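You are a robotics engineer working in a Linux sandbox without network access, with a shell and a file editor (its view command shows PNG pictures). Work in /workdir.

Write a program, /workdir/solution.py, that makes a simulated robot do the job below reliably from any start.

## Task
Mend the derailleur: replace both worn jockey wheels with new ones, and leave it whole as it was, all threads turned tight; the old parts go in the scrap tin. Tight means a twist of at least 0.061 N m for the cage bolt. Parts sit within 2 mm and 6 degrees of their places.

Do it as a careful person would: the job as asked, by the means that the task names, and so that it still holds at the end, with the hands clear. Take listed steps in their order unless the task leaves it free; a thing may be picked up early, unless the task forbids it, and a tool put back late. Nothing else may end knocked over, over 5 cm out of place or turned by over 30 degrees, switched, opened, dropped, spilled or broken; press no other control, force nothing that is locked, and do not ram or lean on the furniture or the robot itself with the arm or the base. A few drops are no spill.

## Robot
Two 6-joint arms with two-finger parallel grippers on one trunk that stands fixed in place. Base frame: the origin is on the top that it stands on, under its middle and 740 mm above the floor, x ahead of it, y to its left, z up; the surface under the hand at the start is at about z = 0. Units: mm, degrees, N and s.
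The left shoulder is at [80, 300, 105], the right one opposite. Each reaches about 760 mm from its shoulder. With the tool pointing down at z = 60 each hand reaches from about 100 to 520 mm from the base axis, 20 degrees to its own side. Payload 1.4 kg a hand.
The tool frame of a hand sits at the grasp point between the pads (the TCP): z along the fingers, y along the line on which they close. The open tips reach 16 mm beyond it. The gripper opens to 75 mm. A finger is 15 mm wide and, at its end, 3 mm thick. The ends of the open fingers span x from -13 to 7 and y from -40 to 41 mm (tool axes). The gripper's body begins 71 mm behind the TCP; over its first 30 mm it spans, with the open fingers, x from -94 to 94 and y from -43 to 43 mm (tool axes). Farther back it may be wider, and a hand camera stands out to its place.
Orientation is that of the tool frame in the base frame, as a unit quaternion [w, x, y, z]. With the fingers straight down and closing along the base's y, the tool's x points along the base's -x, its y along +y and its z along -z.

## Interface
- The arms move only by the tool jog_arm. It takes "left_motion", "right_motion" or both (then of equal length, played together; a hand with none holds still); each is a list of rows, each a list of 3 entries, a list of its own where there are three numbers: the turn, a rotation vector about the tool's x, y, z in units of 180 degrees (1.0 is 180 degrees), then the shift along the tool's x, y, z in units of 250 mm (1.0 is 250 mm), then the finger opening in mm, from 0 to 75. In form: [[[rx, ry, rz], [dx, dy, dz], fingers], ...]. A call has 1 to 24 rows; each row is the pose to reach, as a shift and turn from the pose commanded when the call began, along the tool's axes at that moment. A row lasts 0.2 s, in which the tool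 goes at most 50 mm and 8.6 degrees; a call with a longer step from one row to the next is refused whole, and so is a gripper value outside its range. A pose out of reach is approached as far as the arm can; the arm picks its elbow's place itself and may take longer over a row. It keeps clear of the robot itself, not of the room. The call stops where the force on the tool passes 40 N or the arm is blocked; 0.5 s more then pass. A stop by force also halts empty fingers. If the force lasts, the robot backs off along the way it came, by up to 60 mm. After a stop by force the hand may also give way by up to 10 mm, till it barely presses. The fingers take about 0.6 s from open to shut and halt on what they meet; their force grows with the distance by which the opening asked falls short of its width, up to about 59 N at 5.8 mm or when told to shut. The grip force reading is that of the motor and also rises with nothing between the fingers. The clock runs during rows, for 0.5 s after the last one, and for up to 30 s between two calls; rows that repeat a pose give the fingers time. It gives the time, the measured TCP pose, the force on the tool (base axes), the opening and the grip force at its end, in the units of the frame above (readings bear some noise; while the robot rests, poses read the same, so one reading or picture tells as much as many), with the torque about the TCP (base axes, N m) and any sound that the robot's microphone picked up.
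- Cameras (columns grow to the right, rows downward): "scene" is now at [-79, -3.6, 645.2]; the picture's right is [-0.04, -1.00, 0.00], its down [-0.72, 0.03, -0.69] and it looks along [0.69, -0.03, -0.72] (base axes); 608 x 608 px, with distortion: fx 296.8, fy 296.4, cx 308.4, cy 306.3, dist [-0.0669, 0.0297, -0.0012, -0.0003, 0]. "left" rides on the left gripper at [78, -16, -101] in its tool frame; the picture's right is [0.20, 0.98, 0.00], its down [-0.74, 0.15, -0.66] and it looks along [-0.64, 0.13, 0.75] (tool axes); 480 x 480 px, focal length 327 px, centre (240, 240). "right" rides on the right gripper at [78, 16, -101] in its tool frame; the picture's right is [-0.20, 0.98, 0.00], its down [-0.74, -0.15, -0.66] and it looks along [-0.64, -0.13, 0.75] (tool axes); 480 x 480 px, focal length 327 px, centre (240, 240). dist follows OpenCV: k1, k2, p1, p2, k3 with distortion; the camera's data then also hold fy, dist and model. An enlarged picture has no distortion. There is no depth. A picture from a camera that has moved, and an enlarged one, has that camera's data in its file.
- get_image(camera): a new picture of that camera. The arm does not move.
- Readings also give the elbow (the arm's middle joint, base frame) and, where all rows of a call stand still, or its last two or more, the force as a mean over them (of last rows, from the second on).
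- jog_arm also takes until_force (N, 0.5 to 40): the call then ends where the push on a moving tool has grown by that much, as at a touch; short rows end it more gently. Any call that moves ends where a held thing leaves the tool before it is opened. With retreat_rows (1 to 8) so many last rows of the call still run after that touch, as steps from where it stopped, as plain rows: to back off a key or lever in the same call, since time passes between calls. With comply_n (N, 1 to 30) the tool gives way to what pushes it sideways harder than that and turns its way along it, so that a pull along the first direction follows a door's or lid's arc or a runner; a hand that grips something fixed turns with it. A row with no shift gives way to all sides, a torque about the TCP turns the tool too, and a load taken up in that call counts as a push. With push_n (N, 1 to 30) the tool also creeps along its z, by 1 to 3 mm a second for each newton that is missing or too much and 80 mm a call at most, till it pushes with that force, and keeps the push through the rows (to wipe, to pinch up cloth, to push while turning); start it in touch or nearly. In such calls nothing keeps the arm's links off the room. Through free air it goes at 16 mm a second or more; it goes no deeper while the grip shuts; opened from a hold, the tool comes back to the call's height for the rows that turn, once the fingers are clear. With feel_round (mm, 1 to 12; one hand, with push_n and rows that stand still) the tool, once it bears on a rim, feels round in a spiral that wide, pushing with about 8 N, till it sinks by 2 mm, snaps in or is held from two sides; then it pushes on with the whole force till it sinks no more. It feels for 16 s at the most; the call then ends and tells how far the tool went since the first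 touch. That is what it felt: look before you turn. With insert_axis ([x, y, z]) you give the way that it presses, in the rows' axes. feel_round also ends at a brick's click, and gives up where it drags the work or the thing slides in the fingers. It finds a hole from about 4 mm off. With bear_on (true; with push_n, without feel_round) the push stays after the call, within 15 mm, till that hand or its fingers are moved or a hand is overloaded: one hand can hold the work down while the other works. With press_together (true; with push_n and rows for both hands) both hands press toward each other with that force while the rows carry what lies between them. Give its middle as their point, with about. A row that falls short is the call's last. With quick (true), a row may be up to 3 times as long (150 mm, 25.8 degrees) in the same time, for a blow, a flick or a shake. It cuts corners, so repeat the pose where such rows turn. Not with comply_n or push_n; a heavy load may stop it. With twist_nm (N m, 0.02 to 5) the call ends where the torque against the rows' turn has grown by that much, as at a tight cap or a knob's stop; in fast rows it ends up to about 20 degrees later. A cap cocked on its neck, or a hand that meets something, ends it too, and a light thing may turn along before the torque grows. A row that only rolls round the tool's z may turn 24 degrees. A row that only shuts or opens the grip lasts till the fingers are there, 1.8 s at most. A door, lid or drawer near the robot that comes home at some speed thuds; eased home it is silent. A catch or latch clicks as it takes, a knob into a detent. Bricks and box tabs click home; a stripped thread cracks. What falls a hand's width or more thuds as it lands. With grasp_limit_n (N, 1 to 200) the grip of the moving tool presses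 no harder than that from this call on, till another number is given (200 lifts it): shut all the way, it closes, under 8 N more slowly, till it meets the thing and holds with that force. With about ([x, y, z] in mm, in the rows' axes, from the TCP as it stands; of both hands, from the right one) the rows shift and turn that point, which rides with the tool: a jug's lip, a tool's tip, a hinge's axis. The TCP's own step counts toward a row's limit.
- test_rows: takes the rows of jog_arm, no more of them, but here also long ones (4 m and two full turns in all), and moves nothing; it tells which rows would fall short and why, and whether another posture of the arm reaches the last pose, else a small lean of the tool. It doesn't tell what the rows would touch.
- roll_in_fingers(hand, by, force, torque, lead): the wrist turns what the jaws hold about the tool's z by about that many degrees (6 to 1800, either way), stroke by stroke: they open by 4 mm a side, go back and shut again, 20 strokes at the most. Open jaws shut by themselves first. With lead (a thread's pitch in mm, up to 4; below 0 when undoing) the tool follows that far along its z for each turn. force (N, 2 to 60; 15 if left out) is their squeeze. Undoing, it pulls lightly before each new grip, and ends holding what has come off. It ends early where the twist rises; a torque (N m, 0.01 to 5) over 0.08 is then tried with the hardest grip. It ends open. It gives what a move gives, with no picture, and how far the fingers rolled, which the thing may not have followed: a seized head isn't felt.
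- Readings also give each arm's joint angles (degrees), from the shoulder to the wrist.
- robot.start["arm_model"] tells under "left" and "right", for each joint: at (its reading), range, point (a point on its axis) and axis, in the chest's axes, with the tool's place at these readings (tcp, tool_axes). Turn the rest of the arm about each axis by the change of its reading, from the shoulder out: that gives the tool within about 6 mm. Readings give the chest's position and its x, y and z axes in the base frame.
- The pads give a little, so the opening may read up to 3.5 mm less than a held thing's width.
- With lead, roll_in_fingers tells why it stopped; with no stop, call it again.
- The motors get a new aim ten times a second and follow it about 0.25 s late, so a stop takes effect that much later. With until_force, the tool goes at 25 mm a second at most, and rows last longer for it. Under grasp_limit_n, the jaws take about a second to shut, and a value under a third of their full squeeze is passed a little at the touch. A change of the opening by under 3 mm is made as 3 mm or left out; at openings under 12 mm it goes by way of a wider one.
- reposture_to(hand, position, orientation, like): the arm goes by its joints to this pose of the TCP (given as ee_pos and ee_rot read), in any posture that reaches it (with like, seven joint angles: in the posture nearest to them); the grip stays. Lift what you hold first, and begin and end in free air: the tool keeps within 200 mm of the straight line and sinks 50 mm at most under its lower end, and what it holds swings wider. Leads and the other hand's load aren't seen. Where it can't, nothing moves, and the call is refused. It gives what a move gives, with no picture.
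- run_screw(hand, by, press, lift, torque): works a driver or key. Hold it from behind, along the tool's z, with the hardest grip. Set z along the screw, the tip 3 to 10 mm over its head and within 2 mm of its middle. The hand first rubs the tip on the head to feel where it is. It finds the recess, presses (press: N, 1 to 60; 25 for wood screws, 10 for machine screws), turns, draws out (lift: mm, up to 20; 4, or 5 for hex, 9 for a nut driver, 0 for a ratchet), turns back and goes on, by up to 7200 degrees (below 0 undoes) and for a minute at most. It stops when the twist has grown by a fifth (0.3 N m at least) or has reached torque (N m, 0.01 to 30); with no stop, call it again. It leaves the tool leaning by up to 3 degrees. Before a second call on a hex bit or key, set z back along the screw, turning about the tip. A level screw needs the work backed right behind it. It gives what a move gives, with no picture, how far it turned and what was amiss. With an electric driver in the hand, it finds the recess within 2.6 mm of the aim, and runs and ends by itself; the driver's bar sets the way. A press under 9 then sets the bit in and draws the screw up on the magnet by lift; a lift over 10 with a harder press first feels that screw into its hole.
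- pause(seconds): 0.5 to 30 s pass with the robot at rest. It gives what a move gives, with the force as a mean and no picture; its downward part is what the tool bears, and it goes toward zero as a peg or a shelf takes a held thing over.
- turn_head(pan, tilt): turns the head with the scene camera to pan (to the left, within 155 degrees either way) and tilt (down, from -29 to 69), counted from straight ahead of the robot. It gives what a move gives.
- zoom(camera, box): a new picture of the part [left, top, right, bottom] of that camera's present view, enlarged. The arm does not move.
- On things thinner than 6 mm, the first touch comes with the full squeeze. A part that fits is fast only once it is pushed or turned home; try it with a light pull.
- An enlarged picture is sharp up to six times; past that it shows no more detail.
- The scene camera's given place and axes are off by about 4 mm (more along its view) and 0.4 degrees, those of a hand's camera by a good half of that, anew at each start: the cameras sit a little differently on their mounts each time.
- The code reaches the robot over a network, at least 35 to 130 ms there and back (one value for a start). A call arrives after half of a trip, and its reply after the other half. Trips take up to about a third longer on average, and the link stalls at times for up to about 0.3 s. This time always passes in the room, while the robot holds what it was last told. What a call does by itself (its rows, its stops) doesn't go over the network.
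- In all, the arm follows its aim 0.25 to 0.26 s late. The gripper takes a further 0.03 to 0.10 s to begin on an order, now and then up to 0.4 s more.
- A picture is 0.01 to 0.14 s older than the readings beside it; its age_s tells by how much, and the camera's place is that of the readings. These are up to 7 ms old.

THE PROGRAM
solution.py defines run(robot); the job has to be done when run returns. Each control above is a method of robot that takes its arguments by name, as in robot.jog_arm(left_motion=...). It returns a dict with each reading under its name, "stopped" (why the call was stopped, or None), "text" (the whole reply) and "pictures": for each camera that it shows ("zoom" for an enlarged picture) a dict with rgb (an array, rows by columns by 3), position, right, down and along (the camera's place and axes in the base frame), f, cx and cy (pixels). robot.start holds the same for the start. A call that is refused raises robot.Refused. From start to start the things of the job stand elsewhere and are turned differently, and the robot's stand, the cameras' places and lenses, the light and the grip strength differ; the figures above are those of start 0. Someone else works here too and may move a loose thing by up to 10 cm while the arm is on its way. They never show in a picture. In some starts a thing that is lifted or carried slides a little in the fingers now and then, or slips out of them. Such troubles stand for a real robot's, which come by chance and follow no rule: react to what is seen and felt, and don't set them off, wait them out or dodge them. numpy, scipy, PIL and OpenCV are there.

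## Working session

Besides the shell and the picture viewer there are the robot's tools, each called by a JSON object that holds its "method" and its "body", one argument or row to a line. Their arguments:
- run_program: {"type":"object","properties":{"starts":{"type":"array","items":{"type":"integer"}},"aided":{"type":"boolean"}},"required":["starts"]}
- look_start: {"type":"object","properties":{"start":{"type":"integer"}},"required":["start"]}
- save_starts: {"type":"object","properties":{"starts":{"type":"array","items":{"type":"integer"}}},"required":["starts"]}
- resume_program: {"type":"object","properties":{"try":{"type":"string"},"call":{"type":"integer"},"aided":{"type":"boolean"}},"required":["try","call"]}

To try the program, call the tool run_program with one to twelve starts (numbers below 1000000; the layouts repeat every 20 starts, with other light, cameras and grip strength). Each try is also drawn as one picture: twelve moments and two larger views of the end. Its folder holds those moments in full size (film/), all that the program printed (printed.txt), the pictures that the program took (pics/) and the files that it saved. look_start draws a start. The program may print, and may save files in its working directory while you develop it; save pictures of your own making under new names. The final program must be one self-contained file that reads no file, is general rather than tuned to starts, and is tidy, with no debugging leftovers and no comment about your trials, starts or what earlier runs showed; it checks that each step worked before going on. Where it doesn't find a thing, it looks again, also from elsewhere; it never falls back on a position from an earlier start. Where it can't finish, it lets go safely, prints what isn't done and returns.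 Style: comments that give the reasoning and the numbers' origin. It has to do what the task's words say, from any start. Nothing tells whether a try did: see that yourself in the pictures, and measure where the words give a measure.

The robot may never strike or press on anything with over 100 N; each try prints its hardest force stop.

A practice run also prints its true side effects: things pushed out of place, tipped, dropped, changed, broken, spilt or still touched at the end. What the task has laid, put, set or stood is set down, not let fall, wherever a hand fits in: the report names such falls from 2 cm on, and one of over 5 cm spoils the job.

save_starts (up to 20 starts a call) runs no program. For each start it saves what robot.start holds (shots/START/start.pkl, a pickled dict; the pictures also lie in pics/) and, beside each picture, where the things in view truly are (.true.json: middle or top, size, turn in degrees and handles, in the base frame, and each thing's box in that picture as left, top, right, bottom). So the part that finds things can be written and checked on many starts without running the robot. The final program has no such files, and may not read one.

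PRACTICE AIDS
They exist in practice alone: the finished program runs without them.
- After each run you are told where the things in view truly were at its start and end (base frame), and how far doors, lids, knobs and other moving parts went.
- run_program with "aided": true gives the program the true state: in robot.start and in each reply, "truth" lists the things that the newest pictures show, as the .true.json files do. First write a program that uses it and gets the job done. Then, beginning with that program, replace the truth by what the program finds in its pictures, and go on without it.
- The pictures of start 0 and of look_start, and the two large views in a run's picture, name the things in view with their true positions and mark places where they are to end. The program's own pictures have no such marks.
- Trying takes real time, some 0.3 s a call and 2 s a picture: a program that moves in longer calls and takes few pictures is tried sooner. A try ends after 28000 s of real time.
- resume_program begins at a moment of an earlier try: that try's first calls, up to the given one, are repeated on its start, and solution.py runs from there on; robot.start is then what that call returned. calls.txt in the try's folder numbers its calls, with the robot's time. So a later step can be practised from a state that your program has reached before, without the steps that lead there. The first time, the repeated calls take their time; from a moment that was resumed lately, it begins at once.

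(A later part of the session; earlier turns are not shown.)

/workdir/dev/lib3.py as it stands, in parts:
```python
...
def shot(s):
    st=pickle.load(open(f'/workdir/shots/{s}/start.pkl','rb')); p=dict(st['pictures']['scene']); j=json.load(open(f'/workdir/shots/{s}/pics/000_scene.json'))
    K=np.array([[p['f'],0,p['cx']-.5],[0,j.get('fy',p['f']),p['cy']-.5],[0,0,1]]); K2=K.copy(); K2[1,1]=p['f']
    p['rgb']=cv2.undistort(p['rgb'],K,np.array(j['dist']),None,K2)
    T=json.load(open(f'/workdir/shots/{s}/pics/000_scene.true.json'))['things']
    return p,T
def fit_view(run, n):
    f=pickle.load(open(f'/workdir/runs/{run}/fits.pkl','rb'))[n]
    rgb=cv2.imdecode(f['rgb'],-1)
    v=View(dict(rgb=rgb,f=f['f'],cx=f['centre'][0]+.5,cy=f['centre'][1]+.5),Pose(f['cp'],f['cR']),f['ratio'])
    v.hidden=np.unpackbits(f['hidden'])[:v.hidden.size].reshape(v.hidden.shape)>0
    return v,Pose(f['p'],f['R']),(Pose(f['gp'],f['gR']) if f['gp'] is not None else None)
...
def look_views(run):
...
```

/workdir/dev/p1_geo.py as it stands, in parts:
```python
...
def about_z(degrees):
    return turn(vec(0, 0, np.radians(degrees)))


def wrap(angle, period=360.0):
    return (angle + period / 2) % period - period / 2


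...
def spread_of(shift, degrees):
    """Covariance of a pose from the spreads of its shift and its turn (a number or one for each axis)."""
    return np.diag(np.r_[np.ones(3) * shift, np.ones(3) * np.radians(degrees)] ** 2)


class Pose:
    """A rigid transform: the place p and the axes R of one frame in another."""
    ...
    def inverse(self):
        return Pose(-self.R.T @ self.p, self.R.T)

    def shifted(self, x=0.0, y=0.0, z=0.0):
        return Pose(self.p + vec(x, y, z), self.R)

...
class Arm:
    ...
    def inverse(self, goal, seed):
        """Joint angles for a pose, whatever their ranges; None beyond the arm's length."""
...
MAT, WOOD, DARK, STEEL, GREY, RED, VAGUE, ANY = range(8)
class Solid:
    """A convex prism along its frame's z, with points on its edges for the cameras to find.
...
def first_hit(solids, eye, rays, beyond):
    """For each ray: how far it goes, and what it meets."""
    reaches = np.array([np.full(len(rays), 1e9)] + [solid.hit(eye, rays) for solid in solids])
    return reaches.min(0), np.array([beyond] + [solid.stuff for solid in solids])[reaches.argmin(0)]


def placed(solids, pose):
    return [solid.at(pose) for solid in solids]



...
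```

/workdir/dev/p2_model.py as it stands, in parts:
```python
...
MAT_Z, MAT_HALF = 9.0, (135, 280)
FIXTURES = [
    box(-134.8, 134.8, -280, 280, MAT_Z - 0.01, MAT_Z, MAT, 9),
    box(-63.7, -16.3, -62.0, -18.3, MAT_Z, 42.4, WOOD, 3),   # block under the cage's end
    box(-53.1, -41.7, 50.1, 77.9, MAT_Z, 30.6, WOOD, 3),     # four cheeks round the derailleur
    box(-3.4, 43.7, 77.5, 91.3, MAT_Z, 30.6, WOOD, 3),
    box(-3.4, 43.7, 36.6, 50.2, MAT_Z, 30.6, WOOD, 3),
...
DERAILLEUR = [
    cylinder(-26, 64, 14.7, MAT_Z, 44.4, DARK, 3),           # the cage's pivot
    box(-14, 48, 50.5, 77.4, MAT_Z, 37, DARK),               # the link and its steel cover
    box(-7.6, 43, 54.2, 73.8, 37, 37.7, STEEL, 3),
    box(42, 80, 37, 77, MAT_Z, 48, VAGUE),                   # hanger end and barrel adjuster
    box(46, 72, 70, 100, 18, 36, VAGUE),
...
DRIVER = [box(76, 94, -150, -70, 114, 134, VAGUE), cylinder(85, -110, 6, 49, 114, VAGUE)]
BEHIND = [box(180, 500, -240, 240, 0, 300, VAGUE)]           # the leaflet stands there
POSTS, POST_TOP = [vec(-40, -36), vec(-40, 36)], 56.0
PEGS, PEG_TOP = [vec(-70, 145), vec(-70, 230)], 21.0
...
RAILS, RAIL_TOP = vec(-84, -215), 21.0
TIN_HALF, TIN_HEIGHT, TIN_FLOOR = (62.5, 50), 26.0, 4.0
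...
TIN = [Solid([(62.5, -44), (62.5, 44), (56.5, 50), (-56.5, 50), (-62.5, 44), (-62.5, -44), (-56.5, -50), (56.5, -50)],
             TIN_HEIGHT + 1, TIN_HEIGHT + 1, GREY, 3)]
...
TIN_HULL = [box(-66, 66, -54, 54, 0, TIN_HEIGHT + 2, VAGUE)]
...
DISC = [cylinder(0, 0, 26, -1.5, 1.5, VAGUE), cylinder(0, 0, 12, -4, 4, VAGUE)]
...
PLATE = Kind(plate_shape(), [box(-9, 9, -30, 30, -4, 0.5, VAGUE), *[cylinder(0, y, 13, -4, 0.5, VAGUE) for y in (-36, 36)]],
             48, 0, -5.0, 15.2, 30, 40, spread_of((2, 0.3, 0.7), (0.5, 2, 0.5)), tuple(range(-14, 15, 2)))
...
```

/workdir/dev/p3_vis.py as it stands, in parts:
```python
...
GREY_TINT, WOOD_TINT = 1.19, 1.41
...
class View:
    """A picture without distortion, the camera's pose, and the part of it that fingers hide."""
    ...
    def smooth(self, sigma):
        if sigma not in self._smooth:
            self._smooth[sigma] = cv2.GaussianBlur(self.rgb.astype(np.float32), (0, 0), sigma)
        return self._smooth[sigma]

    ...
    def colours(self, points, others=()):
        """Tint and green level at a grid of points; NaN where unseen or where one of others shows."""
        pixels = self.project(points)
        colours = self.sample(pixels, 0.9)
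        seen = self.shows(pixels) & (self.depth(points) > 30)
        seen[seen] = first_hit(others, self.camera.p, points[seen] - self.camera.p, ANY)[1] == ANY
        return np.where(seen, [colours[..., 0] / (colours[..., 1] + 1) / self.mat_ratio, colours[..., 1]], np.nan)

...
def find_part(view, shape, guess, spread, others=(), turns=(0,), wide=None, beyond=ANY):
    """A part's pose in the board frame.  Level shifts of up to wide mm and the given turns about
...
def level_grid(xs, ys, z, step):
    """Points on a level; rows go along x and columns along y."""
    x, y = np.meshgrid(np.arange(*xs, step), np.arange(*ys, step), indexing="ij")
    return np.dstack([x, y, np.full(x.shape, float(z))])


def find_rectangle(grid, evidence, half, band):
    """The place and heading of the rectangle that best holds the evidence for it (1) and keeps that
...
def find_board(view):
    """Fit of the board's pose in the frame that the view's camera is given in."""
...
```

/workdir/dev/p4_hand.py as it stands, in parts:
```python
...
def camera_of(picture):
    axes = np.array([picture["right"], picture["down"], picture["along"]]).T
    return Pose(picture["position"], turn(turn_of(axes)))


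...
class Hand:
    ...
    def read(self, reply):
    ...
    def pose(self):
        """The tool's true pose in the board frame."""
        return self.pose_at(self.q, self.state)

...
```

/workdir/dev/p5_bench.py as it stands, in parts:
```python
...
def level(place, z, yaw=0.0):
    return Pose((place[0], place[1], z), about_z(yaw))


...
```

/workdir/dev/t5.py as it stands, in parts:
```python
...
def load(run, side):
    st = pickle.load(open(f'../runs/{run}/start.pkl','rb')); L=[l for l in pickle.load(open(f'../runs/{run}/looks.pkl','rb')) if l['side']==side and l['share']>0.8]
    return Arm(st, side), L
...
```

View /workdir/pics/m.png

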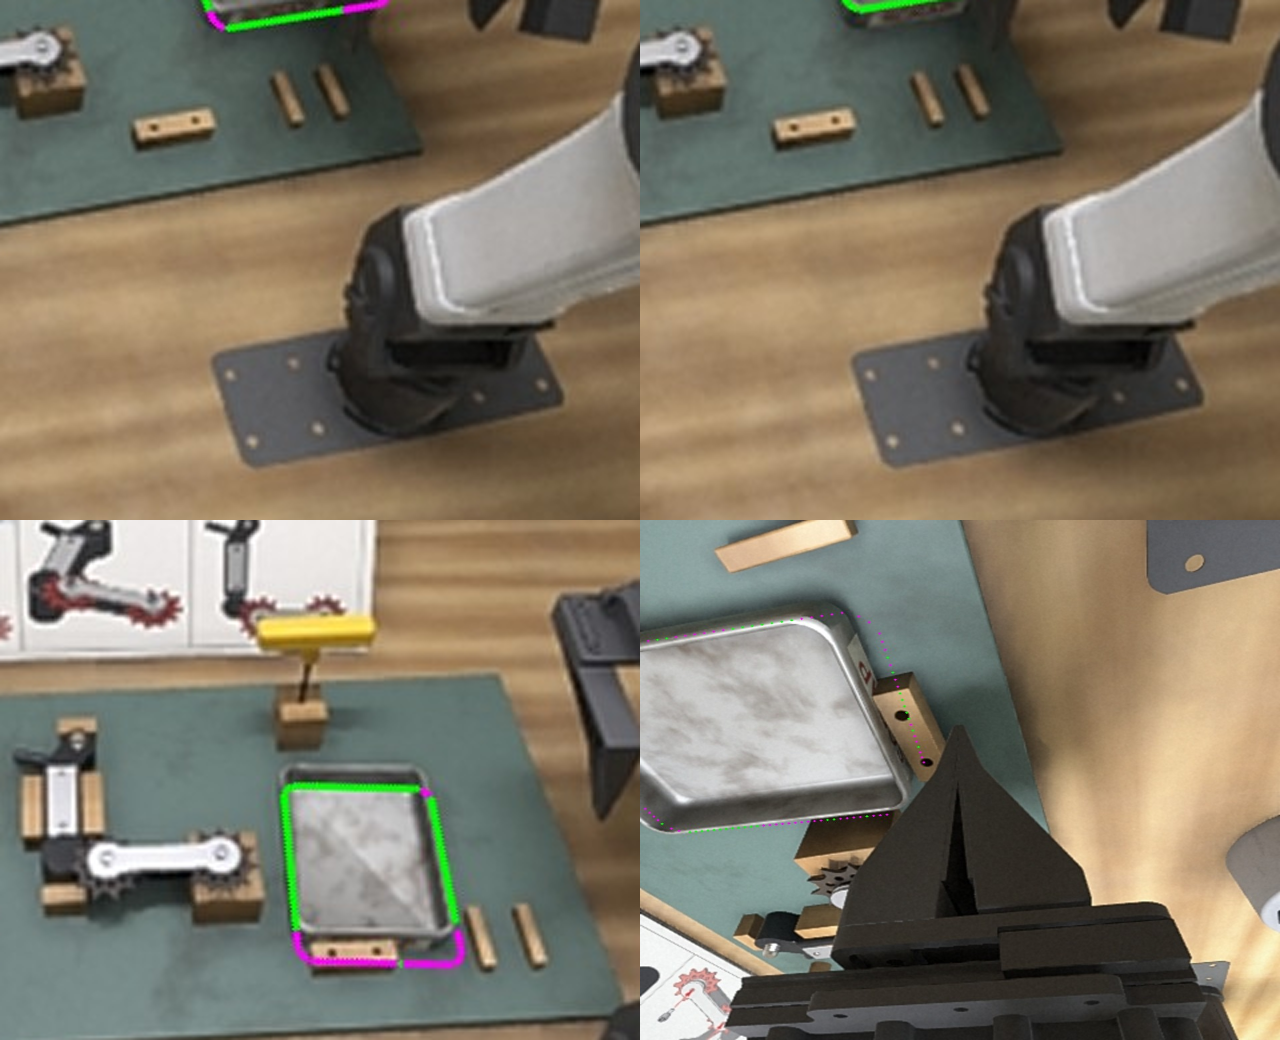

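```bash
cd /workdir/dev; cat lib2.py | head -8; ls ../shots; cat > t25.py <<'EOF'
exec(open('/workdir/dev/lib3.py').read())
exec(open('/workdir/dev/p5_bench.py').read())
import time
def tin2(view, others):
    grid = level_grid((-190, 170), (-340, 340), MAT_Z + TIN_HEIGHT / 2, 4)
    off = np.abs(view.colours(grid, others)[0] - GREY_TINT)
    rough = find_rectangle(grid, 1.0 * (off < 0.07) - (off > 0.13), TIN_HALF, 16).shifted(z=MAT_Z)
    fits = [find_part(view, TIN, rough @ Pose(R=about_z(yaw)), spread_of((8, 8, 0.3), (0.1, 0.1, 6)), [FIXTURES[0], *others], (-9,-6,-3,0,3,6,9), 16, WOOD) for yaw in (0, 90)]
    return rough, fits
class R: pass
others = FIXTURES[1:] + DERAILLEUR + DRIVER + placed(PLATE.hull, level((-40,0),58)) + [s for p in POSTS for s in placed(DISC, level(p,50))]+ [s for p in PEGS for s in placed(DISC, level(p,25))]
views=[]
for s in sorted(int(d) for d in os.listdir('/workdir/shots')):
    p,T=shot(s); v=View(p,camera_of(p)); f=find_board(v); v.camera=f.pose.inverse()@v.camera
    b=[t for t in T if 'board' in t['name']][0]['centre']; t=[t for t in T if 'tin' in t['name'] and 'centre' in t][0]
    views.append((s,v,np.array(t['centre'][:2])-b[:2],t['yaw']+90))
for run,n,t,y in (('029_start12',2,(45,-215),0),('029_start12',5,(45,-215),0),('029_start12',8,(45,-215),0),('029_start14',2,(-25,-134),-3),('029_start6',2,(45,-215),0),('029_start0',2,(45,-215),0)):
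    views.append((run,fit_view(run,n)[0],np.array(t),y))
pickle.dump([(s,v.rgb,v.f,v.centre,v.camera.p,v.camera.R,t,y) for s,v,t,y in views],open('scenes.pkl','wb'))
for s,v,t,y in views:
    rough,fits=tin2(v,others)
    print(s,'rough',np.round(rough.p[:2]-t),round(wrap(rough.yaw-y,180)),[(f.agreeing,round(f.share,2),np.round(f.pose.p[:2]-t).tolist(),round(wrap(f.pose.yaw-y,180))) for f in fits])
EOF
sed -i '1i import os' t25.py; python3 t25.py
```

```text
import pickle, glob, json, os
exec(open('/workdir/dev/p1_geo.py').read()); exec(open('/workdir/dev/p2_model.py').read()); exec(open('/workdir/dev/p3_vis.py').read())
np.set_printoptions(precision=2, suppress=True, linewidth=200)
def zoom_view(run, n, look):
    d=f'/workdir/runs/{run}'; l=pickle.load(open(d+'/looks.pkl','rb'))[look]
    j=json.load(open(f'{d}/pics/{n:03d}_zoom.json')); j['rgb']=cv2.imread(f'{d}/pics/{n:03d}_zoom.png')[...,::-1].copy()
    v=View(j,Pose(l['p'],l['R'])); v.tool=v.camera@Pose(l['mp'],l['mR']).inverse(); v.hide_fingers(v.tool,l['width']); return v
def rectify(v, c, z, half=28, s=14):
0
1
10
11
12
13
14
15
16
17
18
19
2
3
4
5
6
7
8
9
0 rough [17. -5.] 0 [(96, 0.87, [6.0, 3.0], 1), (80, 0.58, [19.0, 13.0], -89)]
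1 rough [17. -5.] -3 [(85, 0.83, [5.0, 2.0], 1), (76, 0.55, [18.0, 9.0], 90)]
2 rough [17. -5.] -3 [(91, 0.89, [6.0, 2.0], 1), (77, 0.56, [18.0, 10.0], -89)]
3 rough [13. -5.] -3 [(99, 0.92, [4.0, 3.0], 1), (70, 0.51, [16.0, 11.0], -90)]
4 rough [17. -5.] 0 [(95, 0.93, [4.0, 3.0], 1), (71, 0.51, [18.0, -10.0], -89)]
5 rough [17. -5.] 0 [(89, 0.88, [6.0, 2.0], 0), (86, 0.62, [18.0, 11.0], -89)]
6 rough [13. -5.] -3 [(94, 0.68, [4.0, 2.0], 0), (87, 0.63, [17.0, -10.0], -89)]
7 rough [13. -5.] -3 [(107, 0.78, [5.0, 1.0], 0), (62, 0.58, [11.0, -12.0], -90)]
8 rough [17. -5.] 0 [(96, 0.94, [4.0, 3.0], 2), (46, 0.35, [3.0, 3.0], 71)]
9 rough [13. -5.] -3 [(97, 0.79, [5.0, 2.0], 1), (71, 0.51, [17.0, 8.0], -89)]
10 rough [13. -5.] -3 [(96, 0.94, [4.0, 2.0], 1), (71, 0.51, [17.0, 10.0], -90)]
11 rough [17. -5.] 0 [(92, 0.84, [5.0, 2.0], 1), (75, 0.54, [18.0, 10.0], -89)]
12 rough [17. -1.] 0 [(93, 0.75, [5.0, 4.0], 1), (64, 0.49, [17.0, 15.0], -90)]
13 rough [ 7. -1.] 3 [(103, 0.88, [2.0, -0.0], 0), (55, 0.4, [1.0, 3.0], -74)]
14 rough [ 7. -2.] -1 [(122, 0.91, [4.0, -0.0], 0), (66, 0.47, [-5.0, -11.0], 90)]
15 rough [17. -5.] 0 [(93, 0.92, [5.0, 3.0], 0), (88, 0.64, [18.0, -10.0], -90)]
16 rough [ 1. -5.] 6 [(64, 0.58, [-12.0, 1.0], 1), (85, 0.62, [-7.0, 8.0], 90)]
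17 rough [13. -5.] -3 [(95, 0.83, [4.0, 2.0], 1), (91, 0.65, [-8.0, -11.0], -89)]
18 rough [17. -5.] -3 [(88, 0.87, [6.0, 2.0], 0), (76, 0.55, [19.0, -10.0], 89)]
19 rough [17. -5.] 0 [(92, 0.9, [5.0, 2.0], 1), (75, 0.54, [18.0, 11.0], -89)]
029_start12 rough [17.  3.] 0 [(92, 0.77, [4.0, 3.0], 0), (84, 0.6, [-7.0, -10.0], -89)]
029_start12 rough [17.  3.] 0 [(100, 0.71, [5.0, 3.0], 0), (71, 0.51, [18.0, -10.0], 90)]
029_start12 rough [17.  3.] 0 [(101, 0.73, [4.0, 3.0], 1), (87, 0.63, [-8.0, -10.0], -89)]
029_start14 rough [ 7. -2.] -3 [(94, 0.72, [-16.0, 1.0], -2), (80, 0.58, [-5.0, -12.0], 88)]
029_start6 rough [13. -5.] -3 [(95, 0.77, [4.0, 2.0], 2), (81, 0.58, [17.0, -11.0], -89)]
029_start0 rough [13. -1.] -3 [(102, 0.78, [6.0, 1.0], 1), (86, 0.63, [-8.0, 12.0], -89)]
```

```bash
cd /workdir/dev; cat > t26.py <<'EOF'
exec(open('/workdir/dev/lib3.py').read())
exec(open('/workdir/dev/p5_bench.py').read())
def tin2(view, others):
    grid = level_grid((-190, 170), (-340, 340), MAT_Z + TIN_HEIGHT, 4)
    off = np.abs(view.colours(grid, others)[0] - GREY_TINT)
    rough = find_rectangle(grid, 1.0 * (off < 0.07) - (off > 0.13), TIN_HALF, 16).shifted(z=MAT_Z)
    fits = [find_part(view, TIN, rough @ Pose(R=about_z(yaw)), spread_of((5, 5, 0.3), (0.1, 0.1, 6)), [FIXTURES[0], *others], (-6,-3,0,3,6), 9, WOOD) for yaw in (0, 90)]
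    return rough, fits
others = FIXTURES[1:] + DERAILLEUR + DRIVER + placed(PLATE.hull, level((-40,0),58)) + [s for p in POSTS for s in placed(DISC, level(p,50))]+ [s for p in PEGS for s in placed(DISC, level(p,25))]
for s,rgb,f,c,p,R,t,y in pickle.load(open('scenes.pkl','rb')):
    v=View(dict(rgb=rgb,f=f,cx=c[0]+.5,cy=c[1]+.5),Pose(p,R))
    rough,fits=tin2(v,others)
    print(s,'rough',np.round(rough.p[:2]-t),round(wrap(rough.yaw-y,180)),[(f.agreeing,round(f.share,2),np.round(f.pose.p[:2]-t).tolist(),round(wrap(f.pose.yaw-y,180))) for f in fits])
    if s in (16,'029_start12'):
        grid = level_grid((-190, 170), (-340, 340), MAT_Z + TIN_HEIGHT, 1.5); col=v.colours(grid,others)
        im=np.hstack([np.clip((np.nan_to_num(col[0],nan=.8)-.8)*300,0,255),np.nan_to_num(col[1])]).astype(np.uint8)[::-1,::-1]; cv2.imwrite('/workdir/pics/t%s.png'%s,im)
EOF
python3 t26.py; python3 -c "
import cv2,numpy as np
cv2.imwrite('/workdir/pics/m.png',cv2.resize(np.vstack([cv2.imread('/workdir/pics/t16.png'),cv2.imread('/workdir/pics/t029_start12.png')]),None,fx=1.5,fy=1.5))"
```

```text
0 rough [5. 3.] -3 [(86, 0.84, [6.0, 3.0], 1), (79, 0.57, [-7.0, 12.0], 90)]
1 rough [ 5. -1.] -3 [(79, 0.65, [-11.0, -0.0], 3), (89, 0.64, [-7.0, -11.0], -90)]
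2 rough [ 5. -1.] 0 [(91, 0.89, [6.0, 2.0], 1), (90, 0.66, [-8.0, 10.0], -90)]
3 rough [1. 3.] -3 [(97, 0.92, [4.0, 3.0], 1), (98, 0.7, [-8.0, -10.0], -89)]
4 rough [ 5. -1.] 0 [(63, 0.59, [-11.0, 2.0], 1), (95, 0.68, [-8.0, -10.0], -89)]
5 rough [ 5. -1.] 0 [(90, 0.89, [6.0, 2.0], 0), (92, 0.67, [-7.0, 11.0], 90)]
6 rough [ 1. -1.] -3 [(96, 0.7, [4.0, 2.0], 0), (106, 0.76, [-8.0, -11.0], -90)]
7 rough [5. 3.] -3 [(47, 0.34, [-11.0, 12.0], -2), (95, 0.69, [-8.0, 8.0], -89)]
8 rough [ 5. -1.] 0 [(96, 0.94, [4.0, 3.0], 2), (107, 0.78, [-8.0, 10.0], -90)]
9 rough [ 5. -1.] 0 [(97, 0.79, [5.0, 2.0], 1), (99, 0.72, [-8.0, 8.0], -90)]
10 rough [1. 3.] -3 [(58, 0.56, [-12.0, 2.0], 1), (92, 0.67, [-8.0, 10.0], -90)]
11 rough [ 5. -1.] -3 [(95, 0.87, [5.0, 2.0], 1), (89, 0.64, [-8.0, -11.0], -89)]
12 rough [1. 7.] -3 [(85, 0.67, [-11.0, 3.0], 2), (61, 0.45, [-7.0, 15.0], -90)]
13 rough [-1.  3.] 3 [(102, 0.87, [2.0, 0.0], 0), (63, 0.48, [14.0, 3.0], -89)]
14 rough [3. 2.] 2 [(122, 0.91, [4.0, -0.0], 0), (67, 0.48, [-4.0, -11.0], 90)]
15 rough [5. 3.] 0 [(93, 0.92, [5.0, 3.0], 0), (96, 0.69, [-8.0, -10.0], -89)]
16 rough [-3. -1.] 3 [(65, 0.63, [-12.0, 1.0], 1), (87, 0.63, [-7.0, -11.0], -90)]
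17 rough [ 1. -1.] -3 [(60, 0.52, [-11.0, 1.0], 2), (91, 0.65, [-8.0, -11.0], -89)]
18 rough [ 5. -1.] -3 [(88, 0.87, [6.0, 2.0], 0), (85, 0.62, [-7.0, 10.0], -90)]
19 rough [ 5. -1.] -3 [(61, 0.59, [-11.0, 2.0], 2), (89, 0.65, [-8.0, 10.0], -90)]
029_start12 rough [-27.  -9.] 84 [(90, 0.65, [-25.0, -10.0], 90), (71, 0.51, [-20.0, 2.0], 1)]
029_start12 rough [-27.  -9.] 87 [(83, 0.59, [-25.0, -10.0], -90), (71, 0.52, [-20.0, 2.0], 0)]
029_start12 rough [-27.  -9.] 84 [(79, 0.57, [-26.0, -10.0], -89), (75, 0.55, [-20.0, 2.0], 1)]
029_start14 rough [3. 2.] 0 [(116, 0.87, [4.0, -1.0], -3), (82, 0.59, [-5.0, -12.0], 88)]
029_start6 rough [ 1. -1.] 3 [(96, 0.78, [4.0, 2.0], 1), (93, 0.66, [-8.0, -11.0], -89)]
029_start0 rough [5. 3.] -3 [(112, 0.81, [6.0, 1.0], 0), (84, 0.61, [-8.0, 12.0], -89)]
```

View /workdir/pics/m.png

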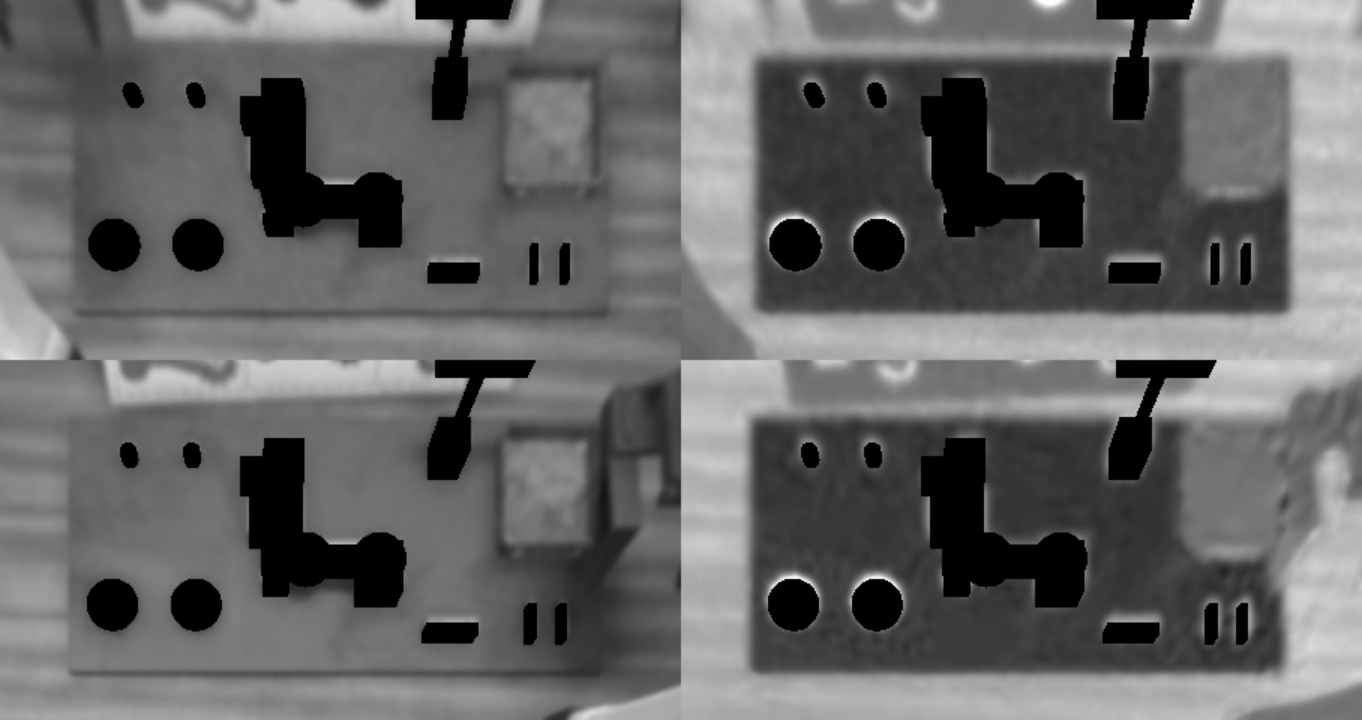

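```bash
cd /workdir/dev; cat > t27.py <<'EOF'
exec(open('/workdir/dev/lib3.py').read())
exec(open('/workdir/dev/p5_bench.py').read())
import time
def mismatch(view, tin, others, keep=None):
    grid = level_grid((-135, 135), (-280, 280), MAT_Z + TIN_HEIGHT, 4)
    off = np.abs(view.colours(grid, others)[0] - GREY_TINT)
    _, stuff = first_hit(placed(TIN_HULL, tin), view.camera.p, (grid - view.camera.p).reshape(-1, 3), ANY)
    inside = (np.abs(tin.inverse()(grid)[..., :2]) < TIN_HALF).all(2)
    stray = (off < 0.07) & (stuff == ANY).reshape(off.shape); missing = (off > 0.13) & inside
    op = lambda m: cv2.morphologyEx(m.astype(np.uint8), cv2.MORPH_OPEN, np.ones((3, 3), np.uint8))
    if keep is not None: keep.append(np.dstack([op(stray)*255, np.clip((np.nan_to_num(view.colours(grid, others)[0],nan=.8)-.8)*300,0,255), op(missing)*255]).astype(np.uint8)[::-1,::-1])
    return int(op(stray).sum() * 16), int(op(missing).sum() * 16), int((inside & ~np.isnan(off)).sum()*16)
others = FIXTURES[1:] + DERAILLEUR + DRIVER + BEHIND + placed(PLATE.hull, level((-40,0),58)) + placed(PLATE.hull, level(RAILS,24))+ [s for p in POSTS for s in placed(DISC, level(p,50))]+ [s for p in PEGS for s in placed(DISC, level(p,25))]
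keep=[]
for run,t in (('029_start12',(45,-215,0)),('029_start0',(45,-215,0)),('029_start6',(45,-215,0)),('029_start14',(-25,-134,-3))):
    V=look_views(run); out=[]
    for i,v in enumerate(V):
        if v.l['share']>.55 and (v.tool.p[2]<70 and v.tool.p[1]<-80 or v.tool.p[1]>100 or run[-2:]=='14') and i<70:
            k=[]; m=mismatch(v,level(t,MAT_Z,t[2]),others,k); out.append((i,*np.round(v.tool.p[:2]).astype(int).tolist(),m,mismatch(v,level((t[0]-20,t[1]),MAT_Z,t[2]),others)[:2]))
            if m[0]+m[1]>600: keep+=k
    print(run,*out,sep='\n  ')
print(len(keep))
if keep: cv2.imwrite('/workdir/pics/m.png',cv2.resize(np.vstack([np.hstack((keep+[keep[0]*0]*3)[k:k+3]) for k in range(0,min(len(keep),12),3)]),None,fx=3,fy=3,interpolation=0))
EOF
time python3 t27.py
```

```text
029_start12
  (14, -97, -103, (0, 0, 8672), (0, 0))
  (15, -97, -102, (0, 0, 8032), (0, 0))
  (16, -97, -100, (0, 0, 6576), (0, 0))
  (17, -99, -102, (0, 0, 6880), (0, 0))
  (18, -97, -102, (0, 0, 6864), (0, 0))
  (19, -98, -100, (0, 0, 6512), (0, 0))
  (20, -97, -102, (0, 0, 7904), (0, 0))
  (21, -96, -100, (0, 0, 6720), (0, 0))
  (22, -96, -102, (0, 0, 6256), (0, 0))
  (29, -94, -129, (0, 0, 8960), (0, 0))
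  (30, -94, -129, (0, 0, 8544), (0, 0))
  (31, -96, -128, (0, 0, 9040), (0, 0))
  (32, -95, -128, (0, 0, 8688), (0, 0))
  (33, -96, -129, (0, 0, 7632), (0, 0))
  (36, -85, -215, (240, 0, 5280), (240, 288))
  (37, -85, -215, (0, 0, 4624), (0, 0))
  (40, 17, -218, (0, 0, 8912), (0, 1216))
  (41, 17, -214, (0, 0, 9072), (0, 1168))
  (44, 69, -216, (0, 0, 9520), (432, 0))
  (45, 70, -218, (192, 0, 9312), (896, 0))
  (47, -71, 146, (448, 0, 0), (448, 0))
  (48, -70, 144, (0, 0, 0), (0, 0))
  (55, -65, 239, (448, 0, 0), (448, 0))
  (56, -69, 231, (0, 0, 0), (0, 0))
  (63, -85, -213, (384, 0, 5200), (384, 144))
  (64, -85, -215, (0, 0, 3712), (0, 0))
029_start0
  (15, -94, -102, (144, 0, 3232), (528, 0))
  (16, -95, -102, (0, 0, 2496), (0, 0))
  (17, -95, -101, (0, 0, 1648), (0, 0))
  (24, -95, -127, (0, 0, 8480), (864, 0))
  (25, -86, -125, (0, 0, 7520), (144, 0))
  (26, -89, -125, (0, 0, 6816), (0, 0))
  (29, -82, -214, (336, 0, 4992), (336, 288))
  (30, -84, -216, (0, 0, 4432), (0, 0))
  (33, 16, -217, (0, 0, 8992), (672, 240))
  (34, 17, -212, (0, 0, 9232), (336, 288))
  (37, 70, -215, (0, 0, 9280), (384, 0))
  (38, 72, -218, (224, 0, 8992), (1120, 0))
  (40, -74, 146, (0, 0, 0), (0, 0))
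  (41, -69, 145, (0, 0, 0), (0, 0))
029_start6
  (14, -97, -101, (304, 0, 352), (688, 0))
  (15, -96, -100, (304, 0, 240), (640, 0))
  (16, -96, -102, (256, 0, 272), (512, 0))
  (17, -97, -102, (192, 0, 112), (288, 0))
  (18, -96, -102, (192, 0, 96), (288, 0))
  (19, -96, -101, (192, 0, 64), (288, 0))
  (20, -96, -103, (304, 0, 352), (704, 0))
  (21, -96, -104, (256, 0, 304), (528, 0))
  (22, -96, -103, (304, 0, 368), (704, 0))
  (23, -95, -103, (256, 0, 224), (480, 0))
  (24, -95, -103, (192, 0, 0), (192, 0))
  (31, -95, -130, (368, 0, 2512), (1136, 0))
  (32, -94, -131, (288, 0, 2464), (960, 0))
  (33, -95, -131, (256, 0, 1728), (384, 0))
  (36, -83, -215, (480, 0, 5296), (480, 144))
  (37, -85, -218, (0, 0, 4608), (0, 0))
029_start14
  (0, -61, 75, (0, 0, 5744), (1136, 0))
  (1, -48, 40, (0, 0, 6576), (0, 544))
  (2, -69, -69, (0, 0, 11392), (1120, 0))
  (3, -51, -42, (0, 0, 2912), (304, 0))
  (4, -117, -126, (0, 0, 9120), (0, 288))
  (5, -117, -127, (0, 0, 9072), (0, 240))
  (6, -117, -126, (0, 0, 8992), (0, 288))
  (7, -116, -127, (0, 0, 9184), (144, 288))
0
real	0m8.345s
user	0m5.754s
sys	0m0.363s
```

```bash
cd /workdir/dev; cat > t28.py <<'EOF'
exec(open('/workdir/dev/lib3.py').read())
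exec(open('/workdir/dev/p5_bench.py').read())
import copy
others = FIXTURES + DERAILLEUR + DRIVER + BEHIND + placed(PLATE.hull, level((-40,0),58)) + placed(PLATE.hull, level(RAILS,24))+ [s for p in POSTS for s in placed(DISC, level(p,50))]+ [s for p in PEGS for s in placed(DISC, level(p,25))]
def tinted(v):
    w=copy.copy(v); s=v.smooth(1.5); w.rgb=s*100/(s[...,1:2]+3); w._smooth={}; return w
PRISM=[Solid(TIN[0].outline,0,27,GREY,3)]
ims=[]
for run,t,ids in (('029_start12',(45,-215,0),(14,29,36,40,41,44,45)),('029_start0',(45,-215,0),(15,24,29,33,34,37,38)),('029_start6',(45,-215,0),(31,36)),('029_start14',(-25,-134,-3),(0,1,2,4))):
    V=look_views(run)
    for i in ids:
        v=V[i]; out=[]; o=others+(placed(DISC,level(v.tool.p,v.tool.p[2]-11.5)) if i in (40,44,33,37) else [])
        for vv,m in ((v,TIN),(tinted(v),TIN),(tinted(v),PRISM)):
            f=find_part(vv,m,level((t[0]-10,t[1]+8),MAT_Z,t[2]),spread_of((6,6,.3),(.1,.1,2)),o,(-3,0,3),20,WOOD)
            out.append('%3d %.2f %5.1f %5.1f %4.1f'%(f.agreeing,f.share,*(f.pose.p[:2]-t[:2]),f.pose.yaw-t[2]))
        print(run,i,' | '.join(out))
        if run=='029_start12' and i in (14,40,44): ims.append(np.vstack([v.rgb,np.repeat(np.clip((tinted(v).rgb[...,:1]/100/v.mat_ratio-.8)*350,0,255),3,2).astype(np.uint8)]))
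cv2.imwrite('/workdir/pics/m.png',np.hstack(ims)[...,::-1])
EOF
time python3 t28.py
```

```text
029_start12 14  55 0.81  -1.7   0.3  0.5 |  39 0.56  -3.1   5.3  0.2 |  45 0.56   6.4  -2.4  0.3
029_start12 29  67 0.83  -2.5   2.7  0.2 |  41 0.51 -21.9   2.5  0.5 |  48 0.49   3.0   2.8  0.5
029_start12 36  61 0.95  -0.5  -1.6 -0.2 |  36 0.50 -12.3  -1.5  0.8 |  32 0.42   2.5  -0.4 -2.4
029_start12 40  48 0.52  -0.1  -1.0 -0.5 |  34 0.36  -6.4  -0.7 -0.0 |  42 0.38   0.7  -0.8 -0.2
029_start12 41  31 0.36  -0.2  -0.9 -0.8 |  30 0.33  -6.7  -0.9  0.6 |  34 0.33   1.0  -1.1 -0.0
029_start12 44  15 0.26 -18.8 -11.1 -1.2 |  49 0.69  -2.1   0.0 -0.6 |  49 0.69  -2.1   0.0 -0.6
029_start12 45  23 0.33 -19.7 -11.1 -0.3 |  26 0.31   5.2  -0.3  0.1 |  26 0.31   5.2  -0.3  0.1
029_start0 15  30 0.65  -1.0   0.3  0.9 |  31 0.65  -2.4   3.4  1.4 |  49 0.82   4.2  -2.7  1.6
029_start0 24  59 0.94  -1.4   0.3  0.4 |  43 0.67  -1.6   1.0  0.0 |  48 0.60   7.2  -1.1  0.6
029_start0 29  51 0.75 -13.2  -0.7 -0.1 |  34 0.49 -12.7  -0.5  0.7 |  29 0.39   2.7   0.4 -1.6
029_start0 33  70 0.74  -3.2   0.4 -0.4 |  38 0.47  -9.2   1.0 -0.0 |  69 0.60  -2.6   1.0 -0.2
029_start0 34  82 0.91  -3.3  -0.8 -1.0 |  43 0.46 -10.3  -0.3 -0.6 |  72 0.67  -2.8  -0.6 -1.0
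029_start0 37  31 0.46  -6.1  -2.6  0.5 |  28 0.44 -10.0  -2.0 -0.1 |  28 0.44 -10.0  -2.0 -0.1
029_start0 38  23 0.33 -23.0  13.6 -0.5 |  39 0.58 -30.1  -1.5 -0.0 |  39 0.58 -30.1  -1.5 -0.0
029_start6 31  35 0.85  -2.1   0.9 -0.0 |  28 0.60  -1.6  13.1 -2.0 |  36 0.67  -1.8  -3.9 -0.0
029_start6 36  60 0.94  -0.7  -1.1  0.0 |  34 0.47 -12.4  -1.0  1.3 |  38 0.49   1.9   0.4 -1.6
029_start14 0  49 1.00  -0.7   2.3 -1.7 |  34 0.67  -0.5   3.6 -2.0 |  38 0.69  -0.8   0.6 -1.9
029_start14 1  53 0.93   0.5   1.9 -0.7 |  42 0.72   0.6   0.9 -2.3 |  36 0.57 -12.4   1.6  2.5
029_start14 2  40 0.43   0.7   1.1 -1.8 |  59 0.63  -0.5   0.5 -1.9 |  60 0.70  -0.4   0.5 -1.9
029_start14 4  28 0.38  -3.4  -0.4 -3.6 |  32 0.44  -3.3  -1.6 -1.6 |  28 0.42 -13.0  -0.1 -3.1
real	0m8.481s
user	0m6.902s
sys	0m0.316s
```

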